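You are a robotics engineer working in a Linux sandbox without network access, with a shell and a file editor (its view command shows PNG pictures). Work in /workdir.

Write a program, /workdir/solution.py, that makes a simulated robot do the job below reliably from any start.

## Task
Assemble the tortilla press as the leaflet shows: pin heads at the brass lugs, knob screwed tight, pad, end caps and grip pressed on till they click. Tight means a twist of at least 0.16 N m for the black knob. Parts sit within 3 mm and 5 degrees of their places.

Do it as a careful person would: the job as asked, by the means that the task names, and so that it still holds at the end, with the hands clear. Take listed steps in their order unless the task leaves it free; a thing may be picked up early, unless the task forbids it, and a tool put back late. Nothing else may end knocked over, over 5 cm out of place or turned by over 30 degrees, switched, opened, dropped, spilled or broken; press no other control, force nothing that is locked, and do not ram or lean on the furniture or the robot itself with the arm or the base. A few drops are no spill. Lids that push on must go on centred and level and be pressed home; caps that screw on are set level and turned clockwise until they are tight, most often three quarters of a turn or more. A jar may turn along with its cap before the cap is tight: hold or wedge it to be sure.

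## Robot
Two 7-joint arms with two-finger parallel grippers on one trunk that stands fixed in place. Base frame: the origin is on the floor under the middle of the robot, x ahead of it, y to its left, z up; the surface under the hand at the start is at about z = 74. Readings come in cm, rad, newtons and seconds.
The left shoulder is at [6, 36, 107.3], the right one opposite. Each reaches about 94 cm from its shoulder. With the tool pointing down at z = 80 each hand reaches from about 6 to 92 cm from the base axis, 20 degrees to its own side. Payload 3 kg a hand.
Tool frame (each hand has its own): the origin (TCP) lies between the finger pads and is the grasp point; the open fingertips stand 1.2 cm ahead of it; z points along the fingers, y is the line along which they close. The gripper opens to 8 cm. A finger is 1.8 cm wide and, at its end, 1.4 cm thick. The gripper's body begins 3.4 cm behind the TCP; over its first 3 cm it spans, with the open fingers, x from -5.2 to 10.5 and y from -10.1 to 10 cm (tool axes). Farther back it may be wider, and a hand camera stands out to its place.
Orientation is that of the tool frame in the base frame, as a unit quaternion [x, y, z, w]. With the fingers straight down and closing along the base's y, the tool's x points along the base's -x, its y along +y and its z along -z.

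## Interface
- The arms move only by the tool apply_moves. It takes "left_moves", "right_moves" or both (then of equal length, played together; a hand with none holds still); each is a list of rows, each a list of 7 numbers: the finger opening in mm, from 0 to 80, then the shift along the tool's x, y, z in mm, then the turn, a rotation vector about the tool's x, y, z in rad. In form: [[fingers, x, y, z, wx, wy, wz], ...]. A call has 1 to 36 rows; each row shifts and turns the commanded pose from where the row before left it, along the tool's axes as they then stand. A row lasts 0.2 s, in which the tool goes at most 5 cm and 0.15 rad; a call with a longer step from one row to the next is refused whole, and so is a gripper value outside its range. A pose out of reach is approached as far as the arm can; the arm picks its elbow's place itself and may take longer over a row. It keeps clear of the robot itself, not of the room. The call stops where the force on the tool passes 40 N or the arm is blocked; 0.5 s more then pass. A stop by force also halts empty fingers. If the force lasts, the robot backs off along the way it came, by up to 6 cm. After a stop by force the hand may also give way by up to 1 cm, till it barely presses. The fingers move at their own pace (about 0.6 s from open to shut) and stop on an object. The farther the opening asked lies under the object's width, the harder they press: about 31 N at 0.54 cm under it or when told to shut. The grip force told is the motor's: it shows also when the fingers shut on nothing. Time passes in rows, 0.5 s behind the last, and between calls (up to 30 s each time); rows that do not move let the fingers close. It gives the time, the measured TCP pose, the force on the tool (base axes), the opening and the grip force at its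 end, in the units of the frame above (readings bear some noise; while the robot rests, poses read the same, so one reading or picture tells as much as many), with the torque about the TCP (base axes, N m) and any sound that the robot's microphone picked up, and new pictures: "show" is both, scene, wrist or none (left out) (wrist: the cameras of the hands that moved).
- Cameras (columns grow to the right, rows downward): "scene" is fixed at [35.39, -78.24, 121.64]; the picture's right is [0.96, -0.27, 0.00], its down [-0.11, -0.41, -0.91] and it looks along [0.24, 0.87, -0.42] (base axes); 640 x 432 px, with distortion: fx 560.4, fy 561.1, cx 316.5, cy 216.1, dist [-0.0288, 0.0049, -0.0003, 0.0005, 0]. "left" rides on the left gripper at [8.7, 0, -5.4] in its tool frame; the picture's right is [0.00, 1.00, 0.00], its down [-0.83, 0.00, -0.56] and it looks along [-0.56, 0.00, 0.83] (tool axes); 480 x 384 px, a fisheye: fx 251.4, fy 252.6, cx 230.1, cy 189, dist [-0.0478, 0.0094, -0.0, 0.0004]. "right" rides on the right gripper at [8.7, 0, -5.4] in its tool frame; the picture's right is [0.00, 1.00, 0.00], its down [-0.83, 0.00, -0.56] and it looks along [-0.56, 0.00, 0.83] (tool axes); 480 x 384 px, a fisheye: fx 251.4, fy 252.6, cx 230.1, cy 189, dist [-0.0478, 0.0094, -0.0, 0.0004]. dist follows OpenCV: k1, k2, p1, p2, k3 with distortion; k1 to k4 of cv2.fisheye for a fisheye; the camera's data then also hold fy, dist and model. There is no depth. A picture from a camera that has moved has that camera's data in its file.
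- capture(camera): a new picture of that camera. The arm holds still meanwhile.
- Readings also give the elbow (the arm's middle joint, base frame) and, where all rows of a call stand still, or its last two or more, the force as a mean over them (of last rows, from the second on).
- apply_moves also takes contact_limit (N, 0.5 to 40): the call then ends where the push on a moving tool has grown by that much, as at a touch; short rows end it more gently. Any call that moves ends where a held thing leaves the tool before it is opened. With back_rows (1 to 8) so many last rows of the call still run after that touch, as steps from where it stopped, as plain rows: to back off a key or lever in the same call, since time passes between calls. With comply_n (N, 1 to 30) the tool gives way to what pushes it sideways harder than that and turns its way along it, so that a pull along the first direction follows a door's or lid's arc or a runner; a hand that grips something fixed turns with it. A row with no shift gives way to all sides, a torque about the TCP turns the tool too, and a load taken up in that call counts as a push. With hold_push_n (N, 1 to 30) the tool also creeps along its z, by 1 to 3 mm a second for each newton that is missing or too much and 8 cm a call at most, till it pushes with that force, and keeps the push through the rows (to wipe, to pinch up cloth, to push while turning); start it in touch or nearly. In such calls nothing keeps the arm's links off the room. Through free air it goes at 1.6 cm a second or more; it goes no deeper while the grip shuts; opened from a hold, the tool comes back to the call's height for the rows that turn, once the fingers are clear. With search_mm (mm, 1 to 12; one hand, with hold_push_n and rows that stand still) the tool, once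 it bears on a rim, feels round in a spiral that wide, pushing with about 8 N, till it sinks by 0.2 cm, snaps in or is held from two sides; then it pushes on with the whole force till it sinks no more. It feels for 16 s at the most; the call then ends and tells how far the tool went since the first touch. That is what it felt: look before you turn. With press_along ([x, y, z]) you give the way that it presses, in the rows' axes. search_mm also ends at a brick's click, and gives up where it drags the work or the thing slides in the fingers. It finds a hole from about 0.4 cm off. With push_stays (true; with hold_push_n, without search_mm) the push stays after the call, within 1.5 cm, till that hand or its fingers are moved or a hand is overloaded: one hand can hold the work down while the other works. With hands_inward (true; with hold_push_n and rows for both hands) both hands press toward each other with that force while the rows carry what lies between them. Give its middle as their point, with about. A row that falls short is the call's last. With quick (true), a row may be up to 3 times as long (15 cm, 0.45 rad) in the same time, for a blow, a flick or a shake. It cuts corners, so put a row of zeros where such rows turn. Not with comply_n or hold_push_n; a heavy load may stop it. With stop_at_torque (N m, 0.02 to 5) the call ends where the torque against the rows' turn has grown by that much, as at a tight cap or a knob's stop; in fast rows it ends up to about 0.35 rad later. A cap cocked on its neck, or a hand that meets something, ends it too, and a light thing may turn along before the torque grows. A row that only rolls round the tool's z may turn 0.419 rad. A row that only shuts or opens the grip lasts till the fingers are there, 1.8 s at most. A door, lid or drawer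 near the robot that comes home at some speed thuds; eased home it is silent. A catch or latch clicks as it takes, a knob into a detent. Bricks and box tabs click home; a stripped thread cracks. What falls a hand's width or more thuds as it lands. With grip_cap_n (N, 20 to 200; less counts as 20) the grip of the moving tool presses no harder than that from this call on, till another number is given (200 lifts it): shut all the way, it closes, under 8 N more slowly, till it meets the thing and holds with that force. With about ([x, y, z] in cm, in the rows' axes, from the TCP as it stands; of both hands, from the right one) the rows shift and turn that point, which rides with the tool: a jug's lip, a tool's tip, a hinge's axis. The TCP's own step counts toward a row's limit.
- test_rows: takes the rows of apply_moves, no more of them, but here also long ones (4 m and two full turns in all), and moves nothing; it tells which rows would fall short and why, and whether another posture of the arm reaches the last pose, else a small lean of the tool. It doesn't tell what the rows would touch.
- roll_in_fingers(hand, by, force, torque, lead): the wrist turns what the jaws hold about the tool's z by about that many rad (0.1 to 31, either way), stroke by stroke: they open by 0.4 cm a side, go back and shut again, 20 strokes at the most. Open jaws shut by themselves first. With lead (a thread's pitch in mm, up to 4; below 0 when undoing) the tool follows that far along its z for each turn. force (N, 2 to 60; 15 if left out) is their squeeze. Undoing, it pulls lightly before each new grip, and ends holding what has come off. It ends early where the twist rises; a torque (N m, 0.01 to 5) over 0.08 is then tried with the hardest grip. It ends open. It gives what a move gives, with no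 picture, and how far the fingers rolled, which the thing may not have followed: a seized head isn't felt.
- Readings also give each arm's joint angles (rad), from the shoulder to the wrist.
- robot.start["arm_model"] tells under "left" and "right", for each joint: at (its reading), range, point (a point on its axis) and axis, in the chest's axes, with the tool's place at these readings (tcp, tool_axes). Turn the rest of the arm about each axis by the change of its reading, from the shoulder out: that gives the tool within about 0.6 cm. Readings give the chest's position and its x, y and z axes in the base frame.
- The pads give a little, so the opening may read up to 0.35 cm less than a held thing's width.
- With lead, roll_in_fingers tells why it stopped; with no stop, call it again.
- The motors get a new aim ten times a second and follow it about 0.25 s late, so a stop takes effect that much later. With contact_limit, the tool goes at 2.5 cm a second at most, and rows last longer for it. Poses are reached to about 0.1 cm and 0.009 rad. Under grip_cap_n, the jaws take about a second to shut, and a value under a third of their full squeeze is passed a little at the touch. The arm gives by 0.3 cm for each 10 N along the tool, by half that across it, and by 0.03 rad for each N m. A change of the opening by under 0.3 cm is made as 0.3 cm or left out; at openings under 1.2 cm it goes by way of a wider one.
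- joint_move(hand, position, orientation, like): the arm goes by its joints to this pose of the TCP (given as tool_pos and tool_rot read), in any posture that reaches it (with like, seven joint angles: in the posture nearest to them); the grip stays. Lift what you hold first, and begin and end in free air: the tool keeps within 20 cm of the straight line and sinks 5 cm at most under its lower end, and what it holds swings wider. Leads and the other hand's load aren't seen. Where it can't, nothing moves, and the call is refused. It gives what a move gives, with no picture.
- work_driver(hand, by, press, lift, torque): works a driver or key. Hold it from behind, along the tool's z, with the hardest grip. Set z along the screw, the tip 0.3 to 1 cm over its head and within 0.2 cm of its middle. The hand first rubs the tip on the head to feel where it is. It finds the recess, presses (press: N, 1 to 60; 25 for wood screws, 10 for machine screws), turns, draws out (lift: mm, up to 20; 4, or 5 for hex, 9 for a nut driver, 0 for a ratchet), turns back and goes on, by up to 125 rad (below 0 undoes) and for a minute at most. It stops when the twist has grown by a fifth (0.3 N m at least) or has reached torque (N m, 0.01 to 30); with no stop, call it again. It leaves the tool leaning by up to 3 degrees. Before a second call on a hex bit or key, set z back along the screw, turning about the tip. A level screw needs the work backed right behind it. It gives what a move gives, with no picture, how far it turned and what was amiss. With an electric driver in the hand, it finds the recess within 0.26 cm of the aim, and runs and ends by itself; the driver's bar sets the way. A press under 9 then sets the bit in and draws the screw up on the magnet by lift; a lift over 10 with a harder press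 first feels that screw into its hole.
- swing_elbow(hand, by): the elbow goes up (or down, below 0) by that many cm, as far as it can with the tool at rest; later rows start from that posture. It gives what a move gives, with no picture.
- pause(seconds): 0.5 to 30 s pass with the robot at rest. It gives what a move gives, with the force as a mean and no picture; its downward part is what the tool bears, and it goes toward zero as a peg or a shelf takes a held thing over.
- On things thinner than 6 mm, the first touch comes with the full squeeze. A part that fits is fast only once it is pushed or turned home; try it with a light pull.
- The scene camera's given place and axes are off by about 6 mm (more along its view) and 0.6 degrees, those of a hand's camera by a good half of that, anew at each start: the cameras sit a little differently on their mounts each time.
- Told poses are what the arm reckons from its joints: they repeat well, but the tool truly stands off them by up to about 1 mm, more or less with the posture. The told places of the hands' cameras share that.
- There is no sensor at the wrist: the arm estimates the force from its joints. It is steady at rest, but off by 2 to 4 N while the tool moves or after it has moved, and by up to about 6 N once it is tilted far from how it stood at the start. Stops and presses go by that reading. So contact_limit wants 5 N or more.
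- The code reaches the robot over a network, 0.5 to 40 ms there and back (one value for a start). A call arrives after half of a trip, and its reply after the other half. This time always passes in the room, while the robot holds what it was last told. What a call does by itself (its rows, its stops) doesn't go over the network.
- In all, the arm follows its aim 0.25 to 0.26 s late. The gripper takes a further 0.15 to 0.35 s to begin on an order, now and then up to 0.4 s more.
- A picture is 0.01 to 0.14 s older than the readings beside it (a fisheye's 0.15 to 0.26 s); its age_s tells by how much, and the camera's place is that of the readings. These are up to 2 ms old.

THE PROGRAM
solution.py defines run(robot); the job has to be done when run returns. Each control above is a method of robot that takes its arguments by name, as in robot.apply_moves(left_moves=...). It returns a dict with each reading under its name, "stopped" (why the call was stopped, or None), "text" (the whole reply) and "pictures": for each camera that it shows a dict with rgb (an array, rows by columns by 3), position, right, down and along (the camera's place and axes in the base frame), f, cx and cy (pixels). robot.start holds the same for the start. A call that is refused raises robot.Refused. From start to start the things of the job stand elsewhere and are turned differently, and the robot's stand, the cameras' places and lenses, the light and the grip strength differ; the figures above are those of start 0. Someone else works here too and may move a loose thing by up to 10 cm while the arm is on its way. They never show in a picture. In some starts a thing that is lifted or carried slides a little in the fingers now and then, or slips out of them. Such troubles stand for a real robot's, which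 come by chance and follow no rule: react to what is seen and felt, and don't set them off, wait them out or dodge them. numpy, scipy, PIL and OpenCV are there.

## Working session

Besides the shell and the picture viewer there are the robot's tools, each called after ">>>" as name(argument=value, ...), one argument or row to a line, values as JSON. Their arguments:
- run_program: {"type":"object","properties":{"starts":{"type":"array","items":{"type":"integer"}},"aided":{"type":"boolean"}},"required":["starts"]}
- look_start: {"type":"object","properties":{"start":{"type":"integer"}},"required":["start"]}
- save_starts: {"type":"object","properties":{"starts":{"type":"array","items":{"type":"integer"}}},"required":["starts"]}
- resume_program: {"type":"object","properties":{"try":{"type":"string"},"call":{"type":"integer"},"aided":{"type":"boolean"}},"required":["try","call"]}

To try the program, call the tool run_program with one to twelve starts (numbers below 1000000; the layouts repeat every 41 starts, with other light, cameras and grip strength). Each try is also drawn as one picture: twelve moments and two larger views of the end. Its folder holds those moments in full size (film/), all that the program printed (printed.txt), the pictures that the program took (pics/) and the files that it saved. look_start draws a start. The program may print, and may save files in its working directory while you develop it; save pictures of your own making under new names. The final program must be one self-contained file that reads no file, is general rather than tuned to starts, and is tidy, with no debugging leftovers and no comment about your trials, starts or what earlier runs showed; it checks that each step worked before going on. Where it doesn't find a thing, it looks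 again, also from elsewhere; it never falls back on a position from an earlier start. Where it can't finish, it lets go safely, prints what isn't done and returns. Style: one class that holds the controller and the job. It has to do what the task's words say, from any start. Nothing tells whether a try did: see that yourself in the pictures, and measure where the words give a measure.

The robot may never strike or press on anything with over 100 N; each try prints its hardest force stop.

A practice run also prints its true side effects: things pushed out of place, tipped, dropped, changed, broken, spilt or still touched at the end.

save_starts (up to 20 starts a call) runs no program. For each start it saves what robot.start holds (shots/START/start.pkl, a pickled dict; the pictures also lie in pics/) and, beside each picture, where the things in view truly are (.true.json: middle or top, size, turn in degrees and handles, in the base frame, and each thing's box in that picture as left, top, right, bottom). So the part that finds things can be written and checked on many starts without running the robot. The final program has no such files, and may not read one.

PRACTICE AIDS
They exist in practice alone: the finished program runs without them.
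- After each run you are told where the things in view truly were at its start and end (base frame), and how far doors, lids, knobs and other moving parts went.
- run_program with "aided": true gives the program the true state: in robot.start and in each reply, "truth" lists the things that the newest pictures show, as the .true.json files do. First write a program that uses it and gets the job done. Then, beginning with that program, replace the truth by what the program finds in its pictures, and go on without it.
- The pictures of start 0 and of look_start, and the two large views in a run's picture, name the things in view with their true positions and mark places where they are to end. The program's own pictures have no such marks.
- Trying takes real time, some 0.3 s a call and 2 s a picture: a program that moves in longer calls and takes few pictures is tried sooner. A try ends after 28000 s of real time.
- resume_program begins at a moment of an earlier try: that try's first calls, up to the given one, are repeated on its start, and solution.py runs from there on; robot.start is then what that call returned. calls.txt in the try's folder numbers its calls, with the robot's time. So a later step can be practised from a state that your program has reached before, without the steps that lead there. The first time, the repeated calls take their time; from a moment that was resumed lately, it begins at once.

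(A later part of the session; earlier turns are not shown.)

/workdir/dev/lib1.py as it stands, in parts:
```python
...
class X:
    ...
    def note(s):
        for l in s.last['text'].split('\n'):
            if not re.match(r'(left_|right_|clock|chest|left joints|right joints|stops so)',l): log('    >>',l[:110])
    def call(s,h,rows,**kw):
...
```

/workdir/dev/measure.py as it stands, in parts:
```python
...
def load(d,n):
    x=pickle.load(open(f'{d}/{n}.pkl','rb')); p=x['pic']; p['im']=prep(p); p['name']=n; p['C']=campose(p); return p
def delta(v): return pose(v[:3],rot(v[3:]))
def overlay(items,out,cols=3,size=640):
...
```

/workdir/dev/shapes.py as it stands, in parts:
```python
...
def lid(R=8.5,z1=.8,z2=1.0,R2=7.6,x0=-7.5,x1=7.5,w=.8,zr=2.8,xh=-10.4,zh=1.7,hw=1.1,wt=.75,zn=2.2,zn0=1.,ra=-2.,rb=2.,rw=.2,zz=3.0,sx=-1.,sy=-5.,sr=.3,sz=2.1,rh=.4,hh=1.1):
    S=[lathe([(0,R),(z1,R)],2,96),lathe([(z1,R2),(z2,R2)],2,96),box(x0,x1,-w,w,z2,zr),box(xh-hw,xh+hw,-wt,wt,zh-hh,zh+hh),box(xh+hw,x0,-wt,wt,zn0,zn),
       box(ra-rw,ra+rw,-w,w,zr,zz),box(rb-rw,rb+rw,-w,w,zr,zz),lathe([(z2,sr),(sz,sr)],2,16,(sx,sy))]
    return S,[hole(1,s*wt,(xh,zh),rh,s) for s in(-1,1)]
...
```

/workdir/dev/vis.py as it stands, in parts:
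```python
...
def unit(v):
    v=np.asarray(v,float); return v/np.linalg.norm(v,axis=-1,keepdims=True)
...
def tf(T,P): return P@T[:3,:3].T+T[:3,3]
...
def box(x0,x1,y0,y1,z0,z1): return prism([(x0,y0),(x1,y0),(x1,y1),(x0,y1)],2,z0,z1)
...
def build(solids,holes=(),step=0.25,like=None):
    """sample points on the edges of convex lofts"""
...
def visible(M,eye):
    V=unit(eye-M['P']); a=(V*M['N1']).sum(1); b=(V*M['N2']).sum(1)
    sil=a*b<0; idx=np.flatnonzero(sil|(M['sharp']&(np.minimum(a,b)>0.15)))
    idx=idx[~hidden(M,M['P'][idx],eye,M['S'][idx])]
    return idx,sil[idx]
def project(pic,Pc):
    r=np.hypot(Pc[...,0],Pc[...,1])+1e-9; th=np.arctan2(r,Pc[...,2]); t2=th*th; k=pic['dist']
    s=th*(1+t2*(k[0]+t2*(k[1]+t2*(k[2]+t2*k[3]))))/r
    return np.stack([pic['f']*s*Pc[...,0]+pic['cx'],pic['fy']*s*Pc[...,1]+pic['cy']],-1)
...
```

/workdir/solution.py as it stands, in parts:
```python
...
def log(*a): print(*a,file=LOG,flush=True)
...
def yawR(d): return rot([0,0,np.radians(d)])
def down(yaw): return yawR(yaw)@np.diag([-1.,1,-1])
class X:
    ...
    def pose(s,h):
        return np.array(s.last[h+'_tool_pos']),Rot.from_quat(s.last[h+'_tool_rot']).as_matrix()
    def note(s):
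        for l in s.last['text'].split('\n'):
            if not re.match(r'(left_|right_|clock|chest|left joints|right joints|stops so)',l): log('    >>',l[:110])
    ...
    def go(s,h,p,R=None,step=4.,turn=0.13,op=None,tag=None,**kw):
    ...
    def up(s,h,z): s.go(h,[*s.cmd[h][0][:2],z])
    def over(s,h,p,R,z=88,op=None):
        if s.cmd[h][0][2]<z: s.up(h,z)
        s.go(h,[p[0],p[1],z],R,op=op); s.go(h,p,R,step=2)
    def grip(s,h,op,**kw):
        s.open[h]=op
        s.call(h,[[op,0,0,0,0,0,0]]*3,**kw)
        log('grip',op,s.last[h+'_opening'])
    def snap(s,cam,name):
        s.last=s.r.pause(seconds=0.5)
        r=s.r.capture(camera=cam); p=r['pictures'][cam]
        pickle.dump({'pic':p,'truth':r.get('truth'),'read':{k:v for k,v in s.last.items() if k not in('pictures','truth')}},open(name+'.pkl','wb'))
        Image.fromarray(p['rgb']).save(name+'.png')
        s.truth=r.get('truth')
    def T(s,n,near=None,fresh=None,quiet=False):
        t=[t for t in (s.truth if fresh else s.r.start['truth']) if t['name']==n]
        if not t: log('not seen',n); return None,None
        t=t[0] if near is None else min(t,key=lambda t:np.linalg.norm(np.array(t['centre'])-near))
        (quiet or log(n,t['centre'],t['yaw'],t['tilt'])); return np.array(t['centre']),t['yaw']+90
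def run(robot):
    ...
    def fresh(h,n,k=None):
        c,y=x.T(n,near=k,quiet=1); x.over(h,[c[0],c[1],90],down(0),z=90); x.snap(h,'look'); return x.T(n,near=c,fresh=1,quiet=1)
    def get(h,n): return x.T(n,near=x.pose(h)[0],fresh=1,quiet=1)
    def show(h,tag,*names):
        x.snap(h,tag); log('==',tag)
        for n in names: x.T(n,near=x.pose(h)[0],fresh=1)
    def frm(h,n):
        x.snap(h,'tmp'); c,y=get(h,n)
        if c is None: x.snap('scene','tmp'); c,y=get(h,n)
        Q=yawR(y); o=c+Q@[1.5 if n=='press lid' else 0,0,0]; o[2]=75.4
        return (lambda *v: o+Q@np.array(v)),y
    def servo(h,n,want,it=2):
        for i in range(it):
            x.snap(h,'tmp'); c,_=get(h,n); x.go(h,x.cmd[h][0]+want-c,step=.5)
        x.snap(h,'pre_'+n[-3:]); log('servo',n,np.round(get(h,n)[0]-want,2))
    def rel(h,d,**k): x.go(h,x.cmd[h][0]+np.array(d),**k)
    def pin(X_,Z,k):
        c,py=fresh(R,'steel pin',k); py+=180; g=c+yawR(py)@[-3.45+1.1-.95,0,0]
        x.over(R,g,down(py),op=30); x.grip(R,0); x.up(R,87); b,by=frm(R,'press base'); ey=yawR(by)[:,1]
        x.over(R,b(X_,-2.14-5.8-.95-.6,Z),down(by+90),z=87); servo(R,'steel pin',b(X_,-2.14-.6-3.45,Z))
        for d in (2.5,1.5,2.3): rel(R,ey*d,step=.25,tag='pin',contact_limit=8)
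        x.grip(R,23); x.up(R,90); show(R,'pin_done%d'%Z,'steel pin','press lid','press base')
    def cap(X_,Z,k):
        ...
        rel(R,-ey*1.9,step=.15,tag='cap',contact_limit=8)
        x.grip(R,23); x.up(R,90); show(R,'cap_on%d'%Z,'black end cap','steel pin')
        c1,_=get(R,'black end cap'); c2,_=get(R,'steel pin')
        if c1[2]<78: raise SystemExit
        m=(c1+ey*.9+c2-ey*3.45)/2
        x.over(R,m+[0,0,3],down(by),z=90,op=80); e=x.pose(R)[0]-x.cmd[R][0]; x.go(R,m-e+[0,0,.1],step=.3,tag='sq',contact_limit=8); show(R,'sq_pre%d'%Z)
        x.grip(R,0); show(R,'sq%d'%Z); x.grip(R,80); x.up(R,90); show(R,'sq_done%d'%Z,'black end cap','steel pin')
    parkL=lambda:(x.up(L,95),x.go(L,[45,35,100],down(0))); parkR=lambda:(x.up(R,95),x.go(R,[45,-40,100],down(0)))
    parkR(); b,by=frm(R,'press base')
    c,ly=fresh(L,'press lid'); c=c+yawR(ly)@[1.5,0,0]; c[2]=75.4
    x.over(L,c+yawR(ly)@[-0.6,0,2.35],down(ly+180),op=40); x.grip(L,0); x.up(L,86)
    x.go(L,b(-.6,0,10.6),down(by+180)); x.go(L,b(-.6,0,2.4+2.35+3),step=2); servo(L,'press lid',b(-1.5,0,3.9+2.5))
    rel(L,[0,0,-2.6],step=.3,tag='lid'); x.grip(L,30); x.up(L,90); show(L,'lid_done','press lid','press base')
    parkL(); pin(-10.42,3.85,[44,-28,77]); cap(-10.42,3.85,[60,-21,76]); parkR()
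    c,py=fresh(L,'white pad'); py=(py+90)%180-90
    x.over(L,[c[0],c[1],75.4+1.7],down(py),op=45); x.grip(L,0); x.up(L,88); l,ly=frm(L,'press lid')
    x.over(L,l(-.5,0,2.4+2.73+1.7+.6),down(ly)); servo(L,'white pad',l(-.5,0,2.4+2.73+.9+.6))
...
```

```bash
cd /workdir; python3 - <<'E'
s=open('solution.py').read()
i=s.index("    parkR(); b,by=frm(R,'press base')")
s=s[:i]
s=s.replace("c,y=x.T(n,near=k,quiet=1); x.over","c=np.array(k); x.over")
s+='''
    c,py=fresh(L,'black knob',[42,27,77])
    x.over(L,[c[0],c[1],75.4+2.0],down(0),op=55); x.grip(L,0); x.up(L,86)
    if x.last['left_opening']<2 or x.last['stopped']:
        x.grip(L,60); c,py=fresh(L,'black knob',[42,27,77]); x.over(L,[c[0],c[1],75.4+2.0],down(0),op=55); x.grip(L,0); x.up(L,86)
    x.go(L,[52,-6,90]); l,ly=frm(L,'press lid')
    x.over(L,l(-2,-5.2,2.4+2.05+2.0+.5),down(ly)); servo(L,'black knob',l(-2,-5.2,2.4+2.05+1.4+.5))
    rel(L,[0,0,-1.8],step=.1,tag='knob',contact_limit=6)
    show(L,'knob_set','black knob')
    for k in range(3):
        x.last=robot.roll_in_fingers(hand=L,by=12,force=20,torque=0.25,lead=1.25); x.note(); x.cmd[L]=x.pose(L); log(x.pose(L)[0],x.last['left_opening']); show(L,'knob_%d'%k,'black knob','press lid')
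    x.open[L]=45; parkL()
    c,ly=fresh(R,'press lever',[57.7,-41.8,76])
    x.over(R,c+yawR(ly)@[3.5,0,.55],down(ly),op=36); x.grip(R,0); x.up(R,88); x.go(R,[62,-6,92]); b,by=frm(R,'press base')
    x.over(R,b(3.5,0,6.6+.55+2.5),down(by)); servo(R,'press lever',b(0,0,6.6+2.3))
    rel(R,[0,0,-2.4],step=.3,tag='lever',contact_limit=6)
    if x.pose(R)[0][2]>83.3:
        rel(R,[0,0,-.1])
        for d in (.1,.1,-.3,-.1,.2): rel(R,[0,d,0],tag='wig')
        x.go(R,[*x.cmd[R][0][:2],82.5],step=.3,tag='lever',contact_limit=6)
    x.grip(R,24); x.up(R,92); show(R,'lever_done','press lever')
    pin(10.42,6.6,[51,-28,77]); cap(10.42,6.6,[66,-27,76])
    c,gy=fresh(R,'wooden grip',[64.4,-34.8,76.7])
    x.over(R,c+yawR(gy)@[2.5,0,.3],down(gy),op=46); x.grip(R,0); x.up(R,90); x.go(R,[52,-6,92]); x.snap(R,'tmp'); c,ly=get(R,'press lever'); ex=yawR(ly)[:,0]; show(R,'lev','press lever')
    x.over(R,c-ex*(11.4+1.75+.5)+[0,0,.3],down(ly),z=90); servo(R,'wooden grip',c-ex*(11.4+4.25+.5))
    x.over(L,c+ex*7.5+[0,0,.3],down(ly+180-360),z=95,op=30); x.grip(L,0); log(x.pose(L)[0],c); x.snap('scene','two')
    for d in (1.5,1.5,.6,.3,.3,.3,.3,.3,.3,.3):
        rel(R,ex*d,step=.15,tag='grip',contact_limit=25)
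    x.grip(R,34); x.grip(L,24); parkL(); x.up(R,95); show(R,'grip_done','wooden grip','press lever','press base'); parkR()
'''
open('solution.py','w').write(s)
E
```

```text
(no output)
```

>>> resume_program(
  try="runs/011_start38",
  call=127,
  aided=true,
)

```text
start 38: the program ran to its end; ended at 441 s after 134 calls; force stops 1, the hardest at 49 N; side effects: pressed on wallx+ with the arm or base; picture: runs/012_start38/film.png
truly, at the start (base frame, cm): press base middle [58.7, -6.3, 79.3], turned -89.0 degrees; press lid middle [63.6, 22.1, 76.9], turned 60.0 degrees; press lever middle [57.7, -41.8, 76.2], turned -89.0 degrees; steel pin middle [44.5, -27.8, 77.0], turned -179.0 degrees; steel pin middle [51.0, -27.7, 77.0], turned -179.0 degrees; white pad middle [43.8, -2.9, 76.3], turned 119.0 degrees; black knob middle [42.4, 27.3, 76.8], turned 28.0 degrees; wooden grip middle [64.4, -34.8, 76.7], turned -89.0 degrees; black end cap middle [59.9, -21.4, 76.2], turned 90.0 degrees; black end cap middle [66.0, -26.8, 76.2], turned 90.0 degrees; bamboo prep board middle [56.7, -6.4, 75.5], turned -89.0 degrees
truly, at the end (base frame, cm): press base middle [58.8, -6.3, 79.3], turned -89.0 degrees; press lid middle [57.1, -6.4, 79.3], turned -89.0 degrees; press lever middle [59.6, -9.2, 80.0], turned 154.0 degrees; steel pin middle [48.3, -6.4, 79.1], turned -179.0 degrees; steel pin middle [69.2, -6.1, 81.9], turned -178.0 degrees; white pad middle [58.1, -6.4, 80.2], turned 90.0 degrees; black knob middle [56.7, -11.6, 80.0], turned 121.0 degrees; wooden grip middle [64.4, -34.8, 76.7], turned -89.0 degrees; black end cap middle [48.3, -3.4, 79.1], turned -180.0 degrees; black end cap middle [66.8, -16.0, 76.2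], turned -179.0 degrees; bamboo prep board middle [56.7, -6.4, 75.5], turned -89.0 degrees; leaflet middle [89.9, -12.5, 87.3], turned -88.0 degrees
```

```bash
cd /workdir; cat runs/012*/log.txt
```

```text
grip 0 3.19
    >> stopped in row 3 (left hand): the held thing left the tool; the commanded pose is now the measured one
grip 60 5.98
grip 0 3.19
servo black knob [-0.08  0.01  0.05]
    >> stopped in row 16 (left hand): the force on the tool changed by as much as was asked; the commanded pose now l
knob at [ 56.96 -11.28  81.25] err [ 0.01 -0.04  0.6 ] F [-0.3, 0.8, -0.6]
== knob_set
black knob [57.0, -11.3, 80.6] 26.0 0
    >> fingers rolled: 12.008
    >> strokes: 5
[ 57.   -11.26  81.2 ] 4.89
== knob_0
black knob [57.0, -11.3, 80.4] 59.0 0
press lid [57.2, -6.1, 79.3] -87.0 0
    >> fingers rolled: 12.008
    >> strokes: 6
[ 56.88 -11.35  81.07] 4.89
== knob_1
black knob [56.9, -11.3, 80.2] 91.0 0
press lid [57.2, -6.1, 79.3] -88.0 0
    >> fingers rolled: 12.008
    >> strokes: 5
[ 56.74 -11.44  80.97] 4.9
== knob_2
black knob [56.7, -11.5, 80.0] 120.0 0
press lid [57.1, -6.3, 79.3] -89.0 0
    >> left hand out of reach, approached as far as the arm can: row 4 (row 4: joint 7 at its end (1 is at the should
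grip 0 1.57
    >> right hand out of reach, approached as far as the arm can: row 9 (row 9: the arm would meet the other arm; sho
    >> the left upper arm leant on something, up to 113 N
    >> hardest press of base, trunk or arm so far: 100 N
    >> stopped in row 9 (right hand): the force on the tool passed its limit at 49 N (the readings are from after the
    >> right hand out of reach, approached as far as the arm can: row 2 (row 2: the arm would meet the other arm; sho
    >> the left upper arm leant on something, up to 155 N
    >> hardest press of base, trunk or arm so far: 141 N
    >> stopped in row 2 (left hand): the arm was blocked (hand on the other arm); the commanded pose is now the measu
    >> right hand out of reach, approached as far as the arm can: row 2 (row 2: the arm would meet the other arm; sho
    >> the left upper arm leant on something, up to 34 N
    >> hardest press of base, trunk or arm so far: 141 N
    >> right hand out of reach, approached as far as the arm can: row 1 (row 1: the arm would meet the other arm; sho
    >> the left upper arm leant on something, up to 21 N
    >> hardest press of base, trunk or arm so far: 141 N
    >> right hand out of reach, approached as far as the arm can: row 1 (row 1: the arm would meet the other arm; sho
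    >> the left upper arm leant on something, up to 21 N
    >> hardest press of base, trunk or arm so far: 141 N
servo press lever [ 0.3 -2.3  2.7]
    >> the left upper arm leant on something, up to 29 N
    >> hardest press of base, trunk or arm so far: 141 N
lever at [62.49 -8.6  87.05] err [ 0.79 -6.96  9.8 ] F [0.6, -0.3, -1.5]
    >> the left upper arm leant on something, up to 27 N
    >> hardest press of base, trunk or arm so far: 141 N
    >> the left upper arm leant on something, up to 21 N
    >> hardest press of base, trunk or arm so far: 141 N
wig at [62.44 -8.48 86.89] err [ 0.74 -6.94  9.74] F [0.0, -0.3, -1.4]
    >> the left upper arm leant on something, up to 21 N
    >> hardest press of base, trunk or arm so far: 141 N
wig at [62.44 -8.48 86.9 ] err [ 0.74 -7.04  9.75] F [0.0, -0.2, -1.4]
    >> the left upper arm leant on something, up to 22 N
    >> hardest press of base, trunk or arm so far: 141 N
wig at [62.47 -8.81 86.94] err [ 0.77 -7.07  9.79] F [-1.3, -1.3, -2.6]
    >> the left upper arm leant on something, up to 22 N
    >> hardest press of base, trunk or arm so far: 141 N
wig at [62.46 -8.86 86.9 ] err [ 0.76 -7.02  9.75] F [-1.1, -0.9, -2.3]
    >> the left upper arm leant on something, up to 22 N
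    >> hardest press of base, trunk or arm so far: 141 N
wig at [62.5  -8.74 86.94] err [ 0.8  -7.1   9.79] F [-0.5, 0.3, -2.9]
    >> the left upper arm leant on something, up to 46 N
    >> hardest press of base, trunk or arm so far: 141 N
    >> stopped in row 9 (right hand): the force on the tool changed by as much as was asked (hand on the other arm); 
lever at [62.51 -8.83 88.99] err [ 0.81 -7.19  6.49] F [-0.7, 0.7, -0.5]
    >> the left upper arm leant on something, up to 35 N
    >> hardest press of base, trunk or arm so far: 141 N
grip 24 2.38
    >> the left upper arm leant on something, up to 68 N
    >> hardest press of base, trunk or arm so far: 141 N
    >> stopped in row 1 (left hand): the arm was blocked (upper arm on something outside); the commanded pose is now 
== lever_done
press lever [59.6, -9.2, 80.0] 154.0 85
    >> hardest press of base, trunk or arm so far: 141 N
    >> the left upper arm leant on something, up to 10 N
    >> hardest press of base, trunk or arm so far: 141 N
    >> hardest press of base, trunk or arm so far: 141 N
    >> hardest press of base, trunk or arm so far: 141 N
    >> hardest press of base, trunk or arm so far: 141 N
    >> hardest press of base, trunk or arm so far: 141 N
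grip 0 1.69
    >> hardest press of base, trunk or arm so far: 141 N
    >> hardest press of base, trunk or arm so far: 141 N
    >> hardest press of base, trunk or arm so far: 141 N
    >> hardest press of base, trunk or arm so far: 141 N
    >> hardest press of base, trunk or arm so far: 141 N
servo steel pin [-0.03  0.01  0.  ]
    >> hardest press of base, trunk or arm so far: 141 N
pin at [ 69.36 -13.28  82.04] err [ 0.07 -0.06  0.04] F [-0.5, -1.6, -1.4]
    >> hardest press of base, trunk or arm so far: 141 N
pin at [ 69.31 -11.8   82.05] err [ 0.04 -0.08  0.05] F [0.4, 0.4, -2.4]
    >> hardest press of base, trunk or arm so far: 141 N
pin at [69.29 -9.54 82.11] err [ 0.06 -0.12  0.11] F [-1.0, -0.4, -0.4]
    >> hardest press of base, trunk or arm so far: 141 N
grip 23 2.29
    >> hardest press of base, trunk or arm so far: 141 N
== pin_done6
steel pin [69.2, -6.1, 81.9] -178.0 90
press lid [57.1, -6.4, 79.3] -89.0 0
press base [58.8, -6.3, 79.3] -89.0 0
    >> hardest press of base, trunk or arm so far: 141 N
    >> hardest press of base, trunk or arm so far: 141 N
    >> hardest press of base, trunk or arm so far: 141 N
    >> hardest press of base, trunk or arm so far: 141 N
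    >> hardest press of base, trunk or arm so far: 141 N
grip 0 1.76
    >> hardest press of base, trunk or arm so far: 141 N
    >> right hand out of reach, approached as far as the arm can: row 4 (row 4: the arm would meet the other arm; sho
    >> hardest press of base, trunk or arm so far: 141 N
    >> right hand out of reach, approached as far as the arm can: row 1 (row 1: the arm would meet the other arm; sho
    >> hardest press of base, trunk or arm so far: 141 N
    >> right hand out of reach, approached as far as the arm can: row 1 (row 1: the arm would meet the other arm; sho
    >> hardest press of base, trunk or arm so far: 141 N
    >> right hand out of reach, approached as far as the arm can: row 1 (row 1: the arm would meet the other arm; sho
    >> hardest press of base, trunk or arm so far: 141 N
servo black end cap [ -1.52 -12.75   4.6 ]
    >> hardest press of base, trunk or arm so far: 141 N
cap at [ 67.65 -15.88  87.08] err [ -4.54 -38.72  13.68] F [-0.7, -0.4, 0.1]
    >> heard: thud
    >> hardest press of base, trunk or arm so far: 141 N
grip 23 2.26
    >> hardest press of base, trunk or arm so far: 141 N
== cap_on6
black end cap [66.8, -16.0, 76.2] -179.0 90
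steel pin [69.2, -6.1, 81.9] -178.0 90
```

```bash
cd /workdir
cd dev; cat > m4.py <<'E'
from measure import *
d='/workdir/runs/007_start32'
show=[]
for n in ('fing_80_0','fing_80_1','fing_20_1'):
    x=pickle.load(open(f'{d}/{n}.pkl','rb')); p=load(d,n); r=x['read']
    T=pose(r['left_tool_pos'],Rot.from_quat(r['left_tool_rot']).as_matrix()); o=r['left_opening']/2
    C=p['C']@delta(np.array([-0.164,0.088,0.029,-0.003,0.002,0.005]))
    S=[box(-.9,.9,s*o,s*(o+1.4),-.9,.9) for s in(-1,1)]+[box(-2,2,-10,10,-8,-3.7),box(-5.2,-3,-2,2,-8,-5.5)]
    M=build(S,step=.15); q=np.linalg.inv(C)@T
    idx,_=visible(M,np.linalg.inv(q)[:3,3]); show.append((p,project(p,tf(q,M['P'][idx]))))
overlay(show,'/workdir/m0.png',size=640)
# arm model check
def arm(h,p,R):
    s=1 if h=='left' else -1; S=np.array([6,36*s,107.3]); z=R[:,2]; P7=p-21*z; f=unit(P7-S)
    for _ in range(12):
        u=unit(f-z*(f@z)); W=P7-8.8*u; v=W-S; D=np.linalg.norm(v); v/=D; w=unit(np.array([0,0,1.])-v*v[2])
        a=np.arccos(np.clip((D*D+39.28**2-32.66**2)/(2*D*39.28),-1,1))-0.2117
        f=v*np.cos(a)-w*np.sin(a)
    q7=s*np.arctan2(u@R[:,1]*-1,-u@R[:,0])
    return D,np.arccos(f@z),q7,np.arctan2(np.cross(f,u)@np.cross(f,np.cross(np.cross(w,v),f))*0+np.cross(np.cross(f,z),np.cross(w,v))@f,np.cross(f,z)@np.cross(w,v))
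for f in sorted(glob.glob(d+'/*.pkl'))[::5]+glob.glob('/workdir/runs/011_start38/cap_on*.pkl')+glob.glob('/workdir/runs/011_start38/knob_set.pkl'):
    x=pickle.load(open(f,'rb')); r=x['read']
    h=min(('left','right'),key=lambda h:np.linalg.norm(r[h+'_tool_pos']-x['pic']['position']))
    print(os.path.basename(f)[:12].ljust(12),h[0],np.round(arm(h,np.array(r[h+'_tool_pos']),Rot.from_quat(r[h+'_tool_rot']).as_matrix()),2),np.round(r[h+'_joint angles'],2)[[2,5,6,4]],np.round(r[h+'_elbow']))
E
python3 m4.py
```

```text
Lbase_side.p l [48.64  0.94 -1.47  0.56] [-0.6   0.79 -1.92  1.08] [ 21.  22. 133.]
Lnear_-45.pk l [ 4.175e+01  5.000e-01 -6.000e-02  3.000e-02] [-0.67  0.25 -0.82  1.05] [ 12.  17. 133.]
Rfar_-10.pkl r [54.74  0.84  0.88  0.32] [-0.68  0.43  0.5   0.4 ] [ 21. -14. 126.]
Rnear_90.pkl r [40.19  0.78 -1.37 -0.46] [ 0.3   0.39 -1.62  0.66] [ 20. -30. 136.]
fing_20_0.pk r [38.74  0.26 -2.03 -0.05] [-1.83  0.62 -1.73  2.14] [ -6. -20. 133.]
grip_0_75.pk r [ 5.338e+01  1.400e+00  6.000e-02 -2.000e-02] [-0.62  1.05 -0.23  0.46] [ 28. -25. 128.]
knob_90.pkl  l [23.62  0.87  2.3  -0.58] [-1.29  0.71  1.27  1.12] [ -2.   9. 123.]
levB_-70_35. r [26.49  0.58  1.79  0.68] [-1.1   0.2   0.65  1.08] [ 14. -15. 131.]
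lid_0.pkl    l [28.86  0.3   0.33 -0.19] [-0.37 -0.07  1.28 -1.28] [ 19.  34. 137.]
pad_0.pkl    l [29.67  0.42  1.37 -0.65] [-1.24  0.72 -0.09  1.7 ] [-14.  12. 117.]
pin_0_80.pkl r [37.83  1.22  0.2  -0.11] [ 2.05  1.03 -0.31  0.78] [ 16. -16. 131.]
cap_on3.pkl  r [44.71  1.07  2.21 -0.  ] [-0.59  0.66  2.04  0.24] [ 15. -23. 136.]
cap_on6.pkl  r [62.8   1.39  2.03 -0.  ] [-1.    1.18  1.61  0.87] [ 24. -12. 121.]
knob_set.pkl l [71.86  1.68  0.86 -0.  ] [ 0.08  1.27  0.87 -0.08] [ 28.  12. 106.]
```

View /workdir/m0.png

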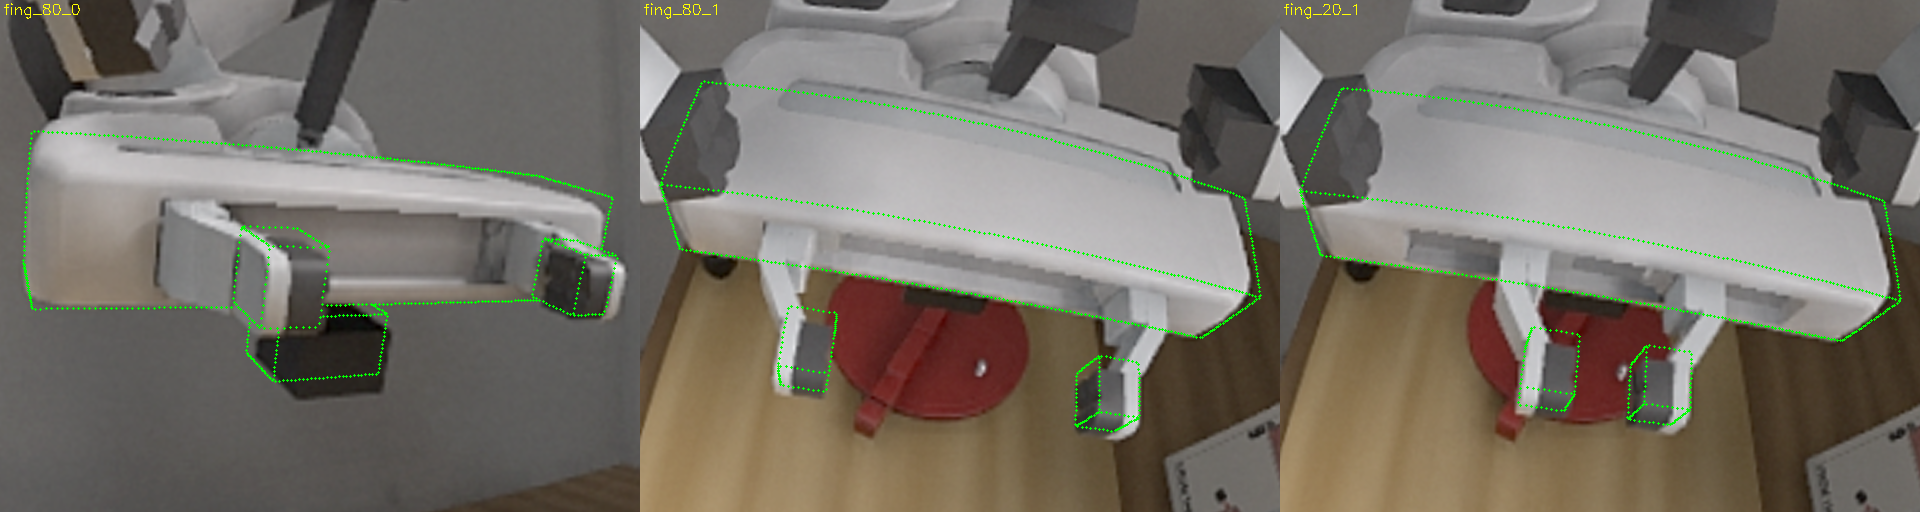

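```bash
cd /workdir
sed -i "s/|stops so)/|stops so|hardest)/" dev/lib1.py solution.py; grep -n roll runs/012*/calls.txt
python3 - <<'E'
s=open('solution.py').read()
i=s.index("    c,py=fresh(L,'black knob',[42,27,77])"); j=s.index("    c,ly=fresh(R,'press lever'")
s=s[:i]+'''
    for k in range(2):
        x.last=robot.roll_in_fingers(hand=L,by=12,force=20,torque=0.25,lead=1.); x.note(); x.cmd[L]=x.pose(L); log(x.pose(L)[0],x.last['left_opening'],x.last['left_ft_torque']); show(L,'knob_%d'%k,'black knob','press lid')
    log([k for k in x.last if not k.startswith(('left_','right_'))])
    x.open[L]=50; x.up(L,98); log(x.last['left_joint angles'])
    def home(h):
        x.last=robot.joint_move(hand=h,position=[45,30 if h==L else -36,100],orientation=[0,1,0,0],like=[.1 if h==L else 0,-.2,0,2.3,0,1.05,.1]); x.note(); x.cmd[h]=(np.array([45,30 if h==L else -36,100.]),down(0)); log('home',x.last[h+'_joint angles'],x.pose(h)[0])
    home(L); parkL=lambda:(x.up(L,98),home(L)); parkR=lambda:(x.up(R,98),home(R))
'''+s[j:]
s=s.replace("down(ly+180-360)","down(ly+179-360)")
s+='''
    t=robot.test_rows(left_moves=[[80,-200,0,0,0,0,0],[80,-300,0,0,0,0,0]]); log(t['text'][-500:]); log(list(t.keys()))
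    for h,p in((L,[55,15,92]),(R,[55,-15,92])):
        x.go(h,p); sg=1 if h==L else -1
        for a in (-60,-120,-170,-200,-120,0,50,80,0):
            x.go(h,p,down(a*sg)); log(h,a*sg,np.round(x.last[h+'_joint angles'],2),np.round(x.last[h+'_elbow']))
        home(h)
'''
open('solution.py','w').write(s)
E
```

```text
163:163 234.6 s roll_in_fingers
166:166 288.4 s roll_in_fingers
169:169 333.1 s roll_in_fingers
```

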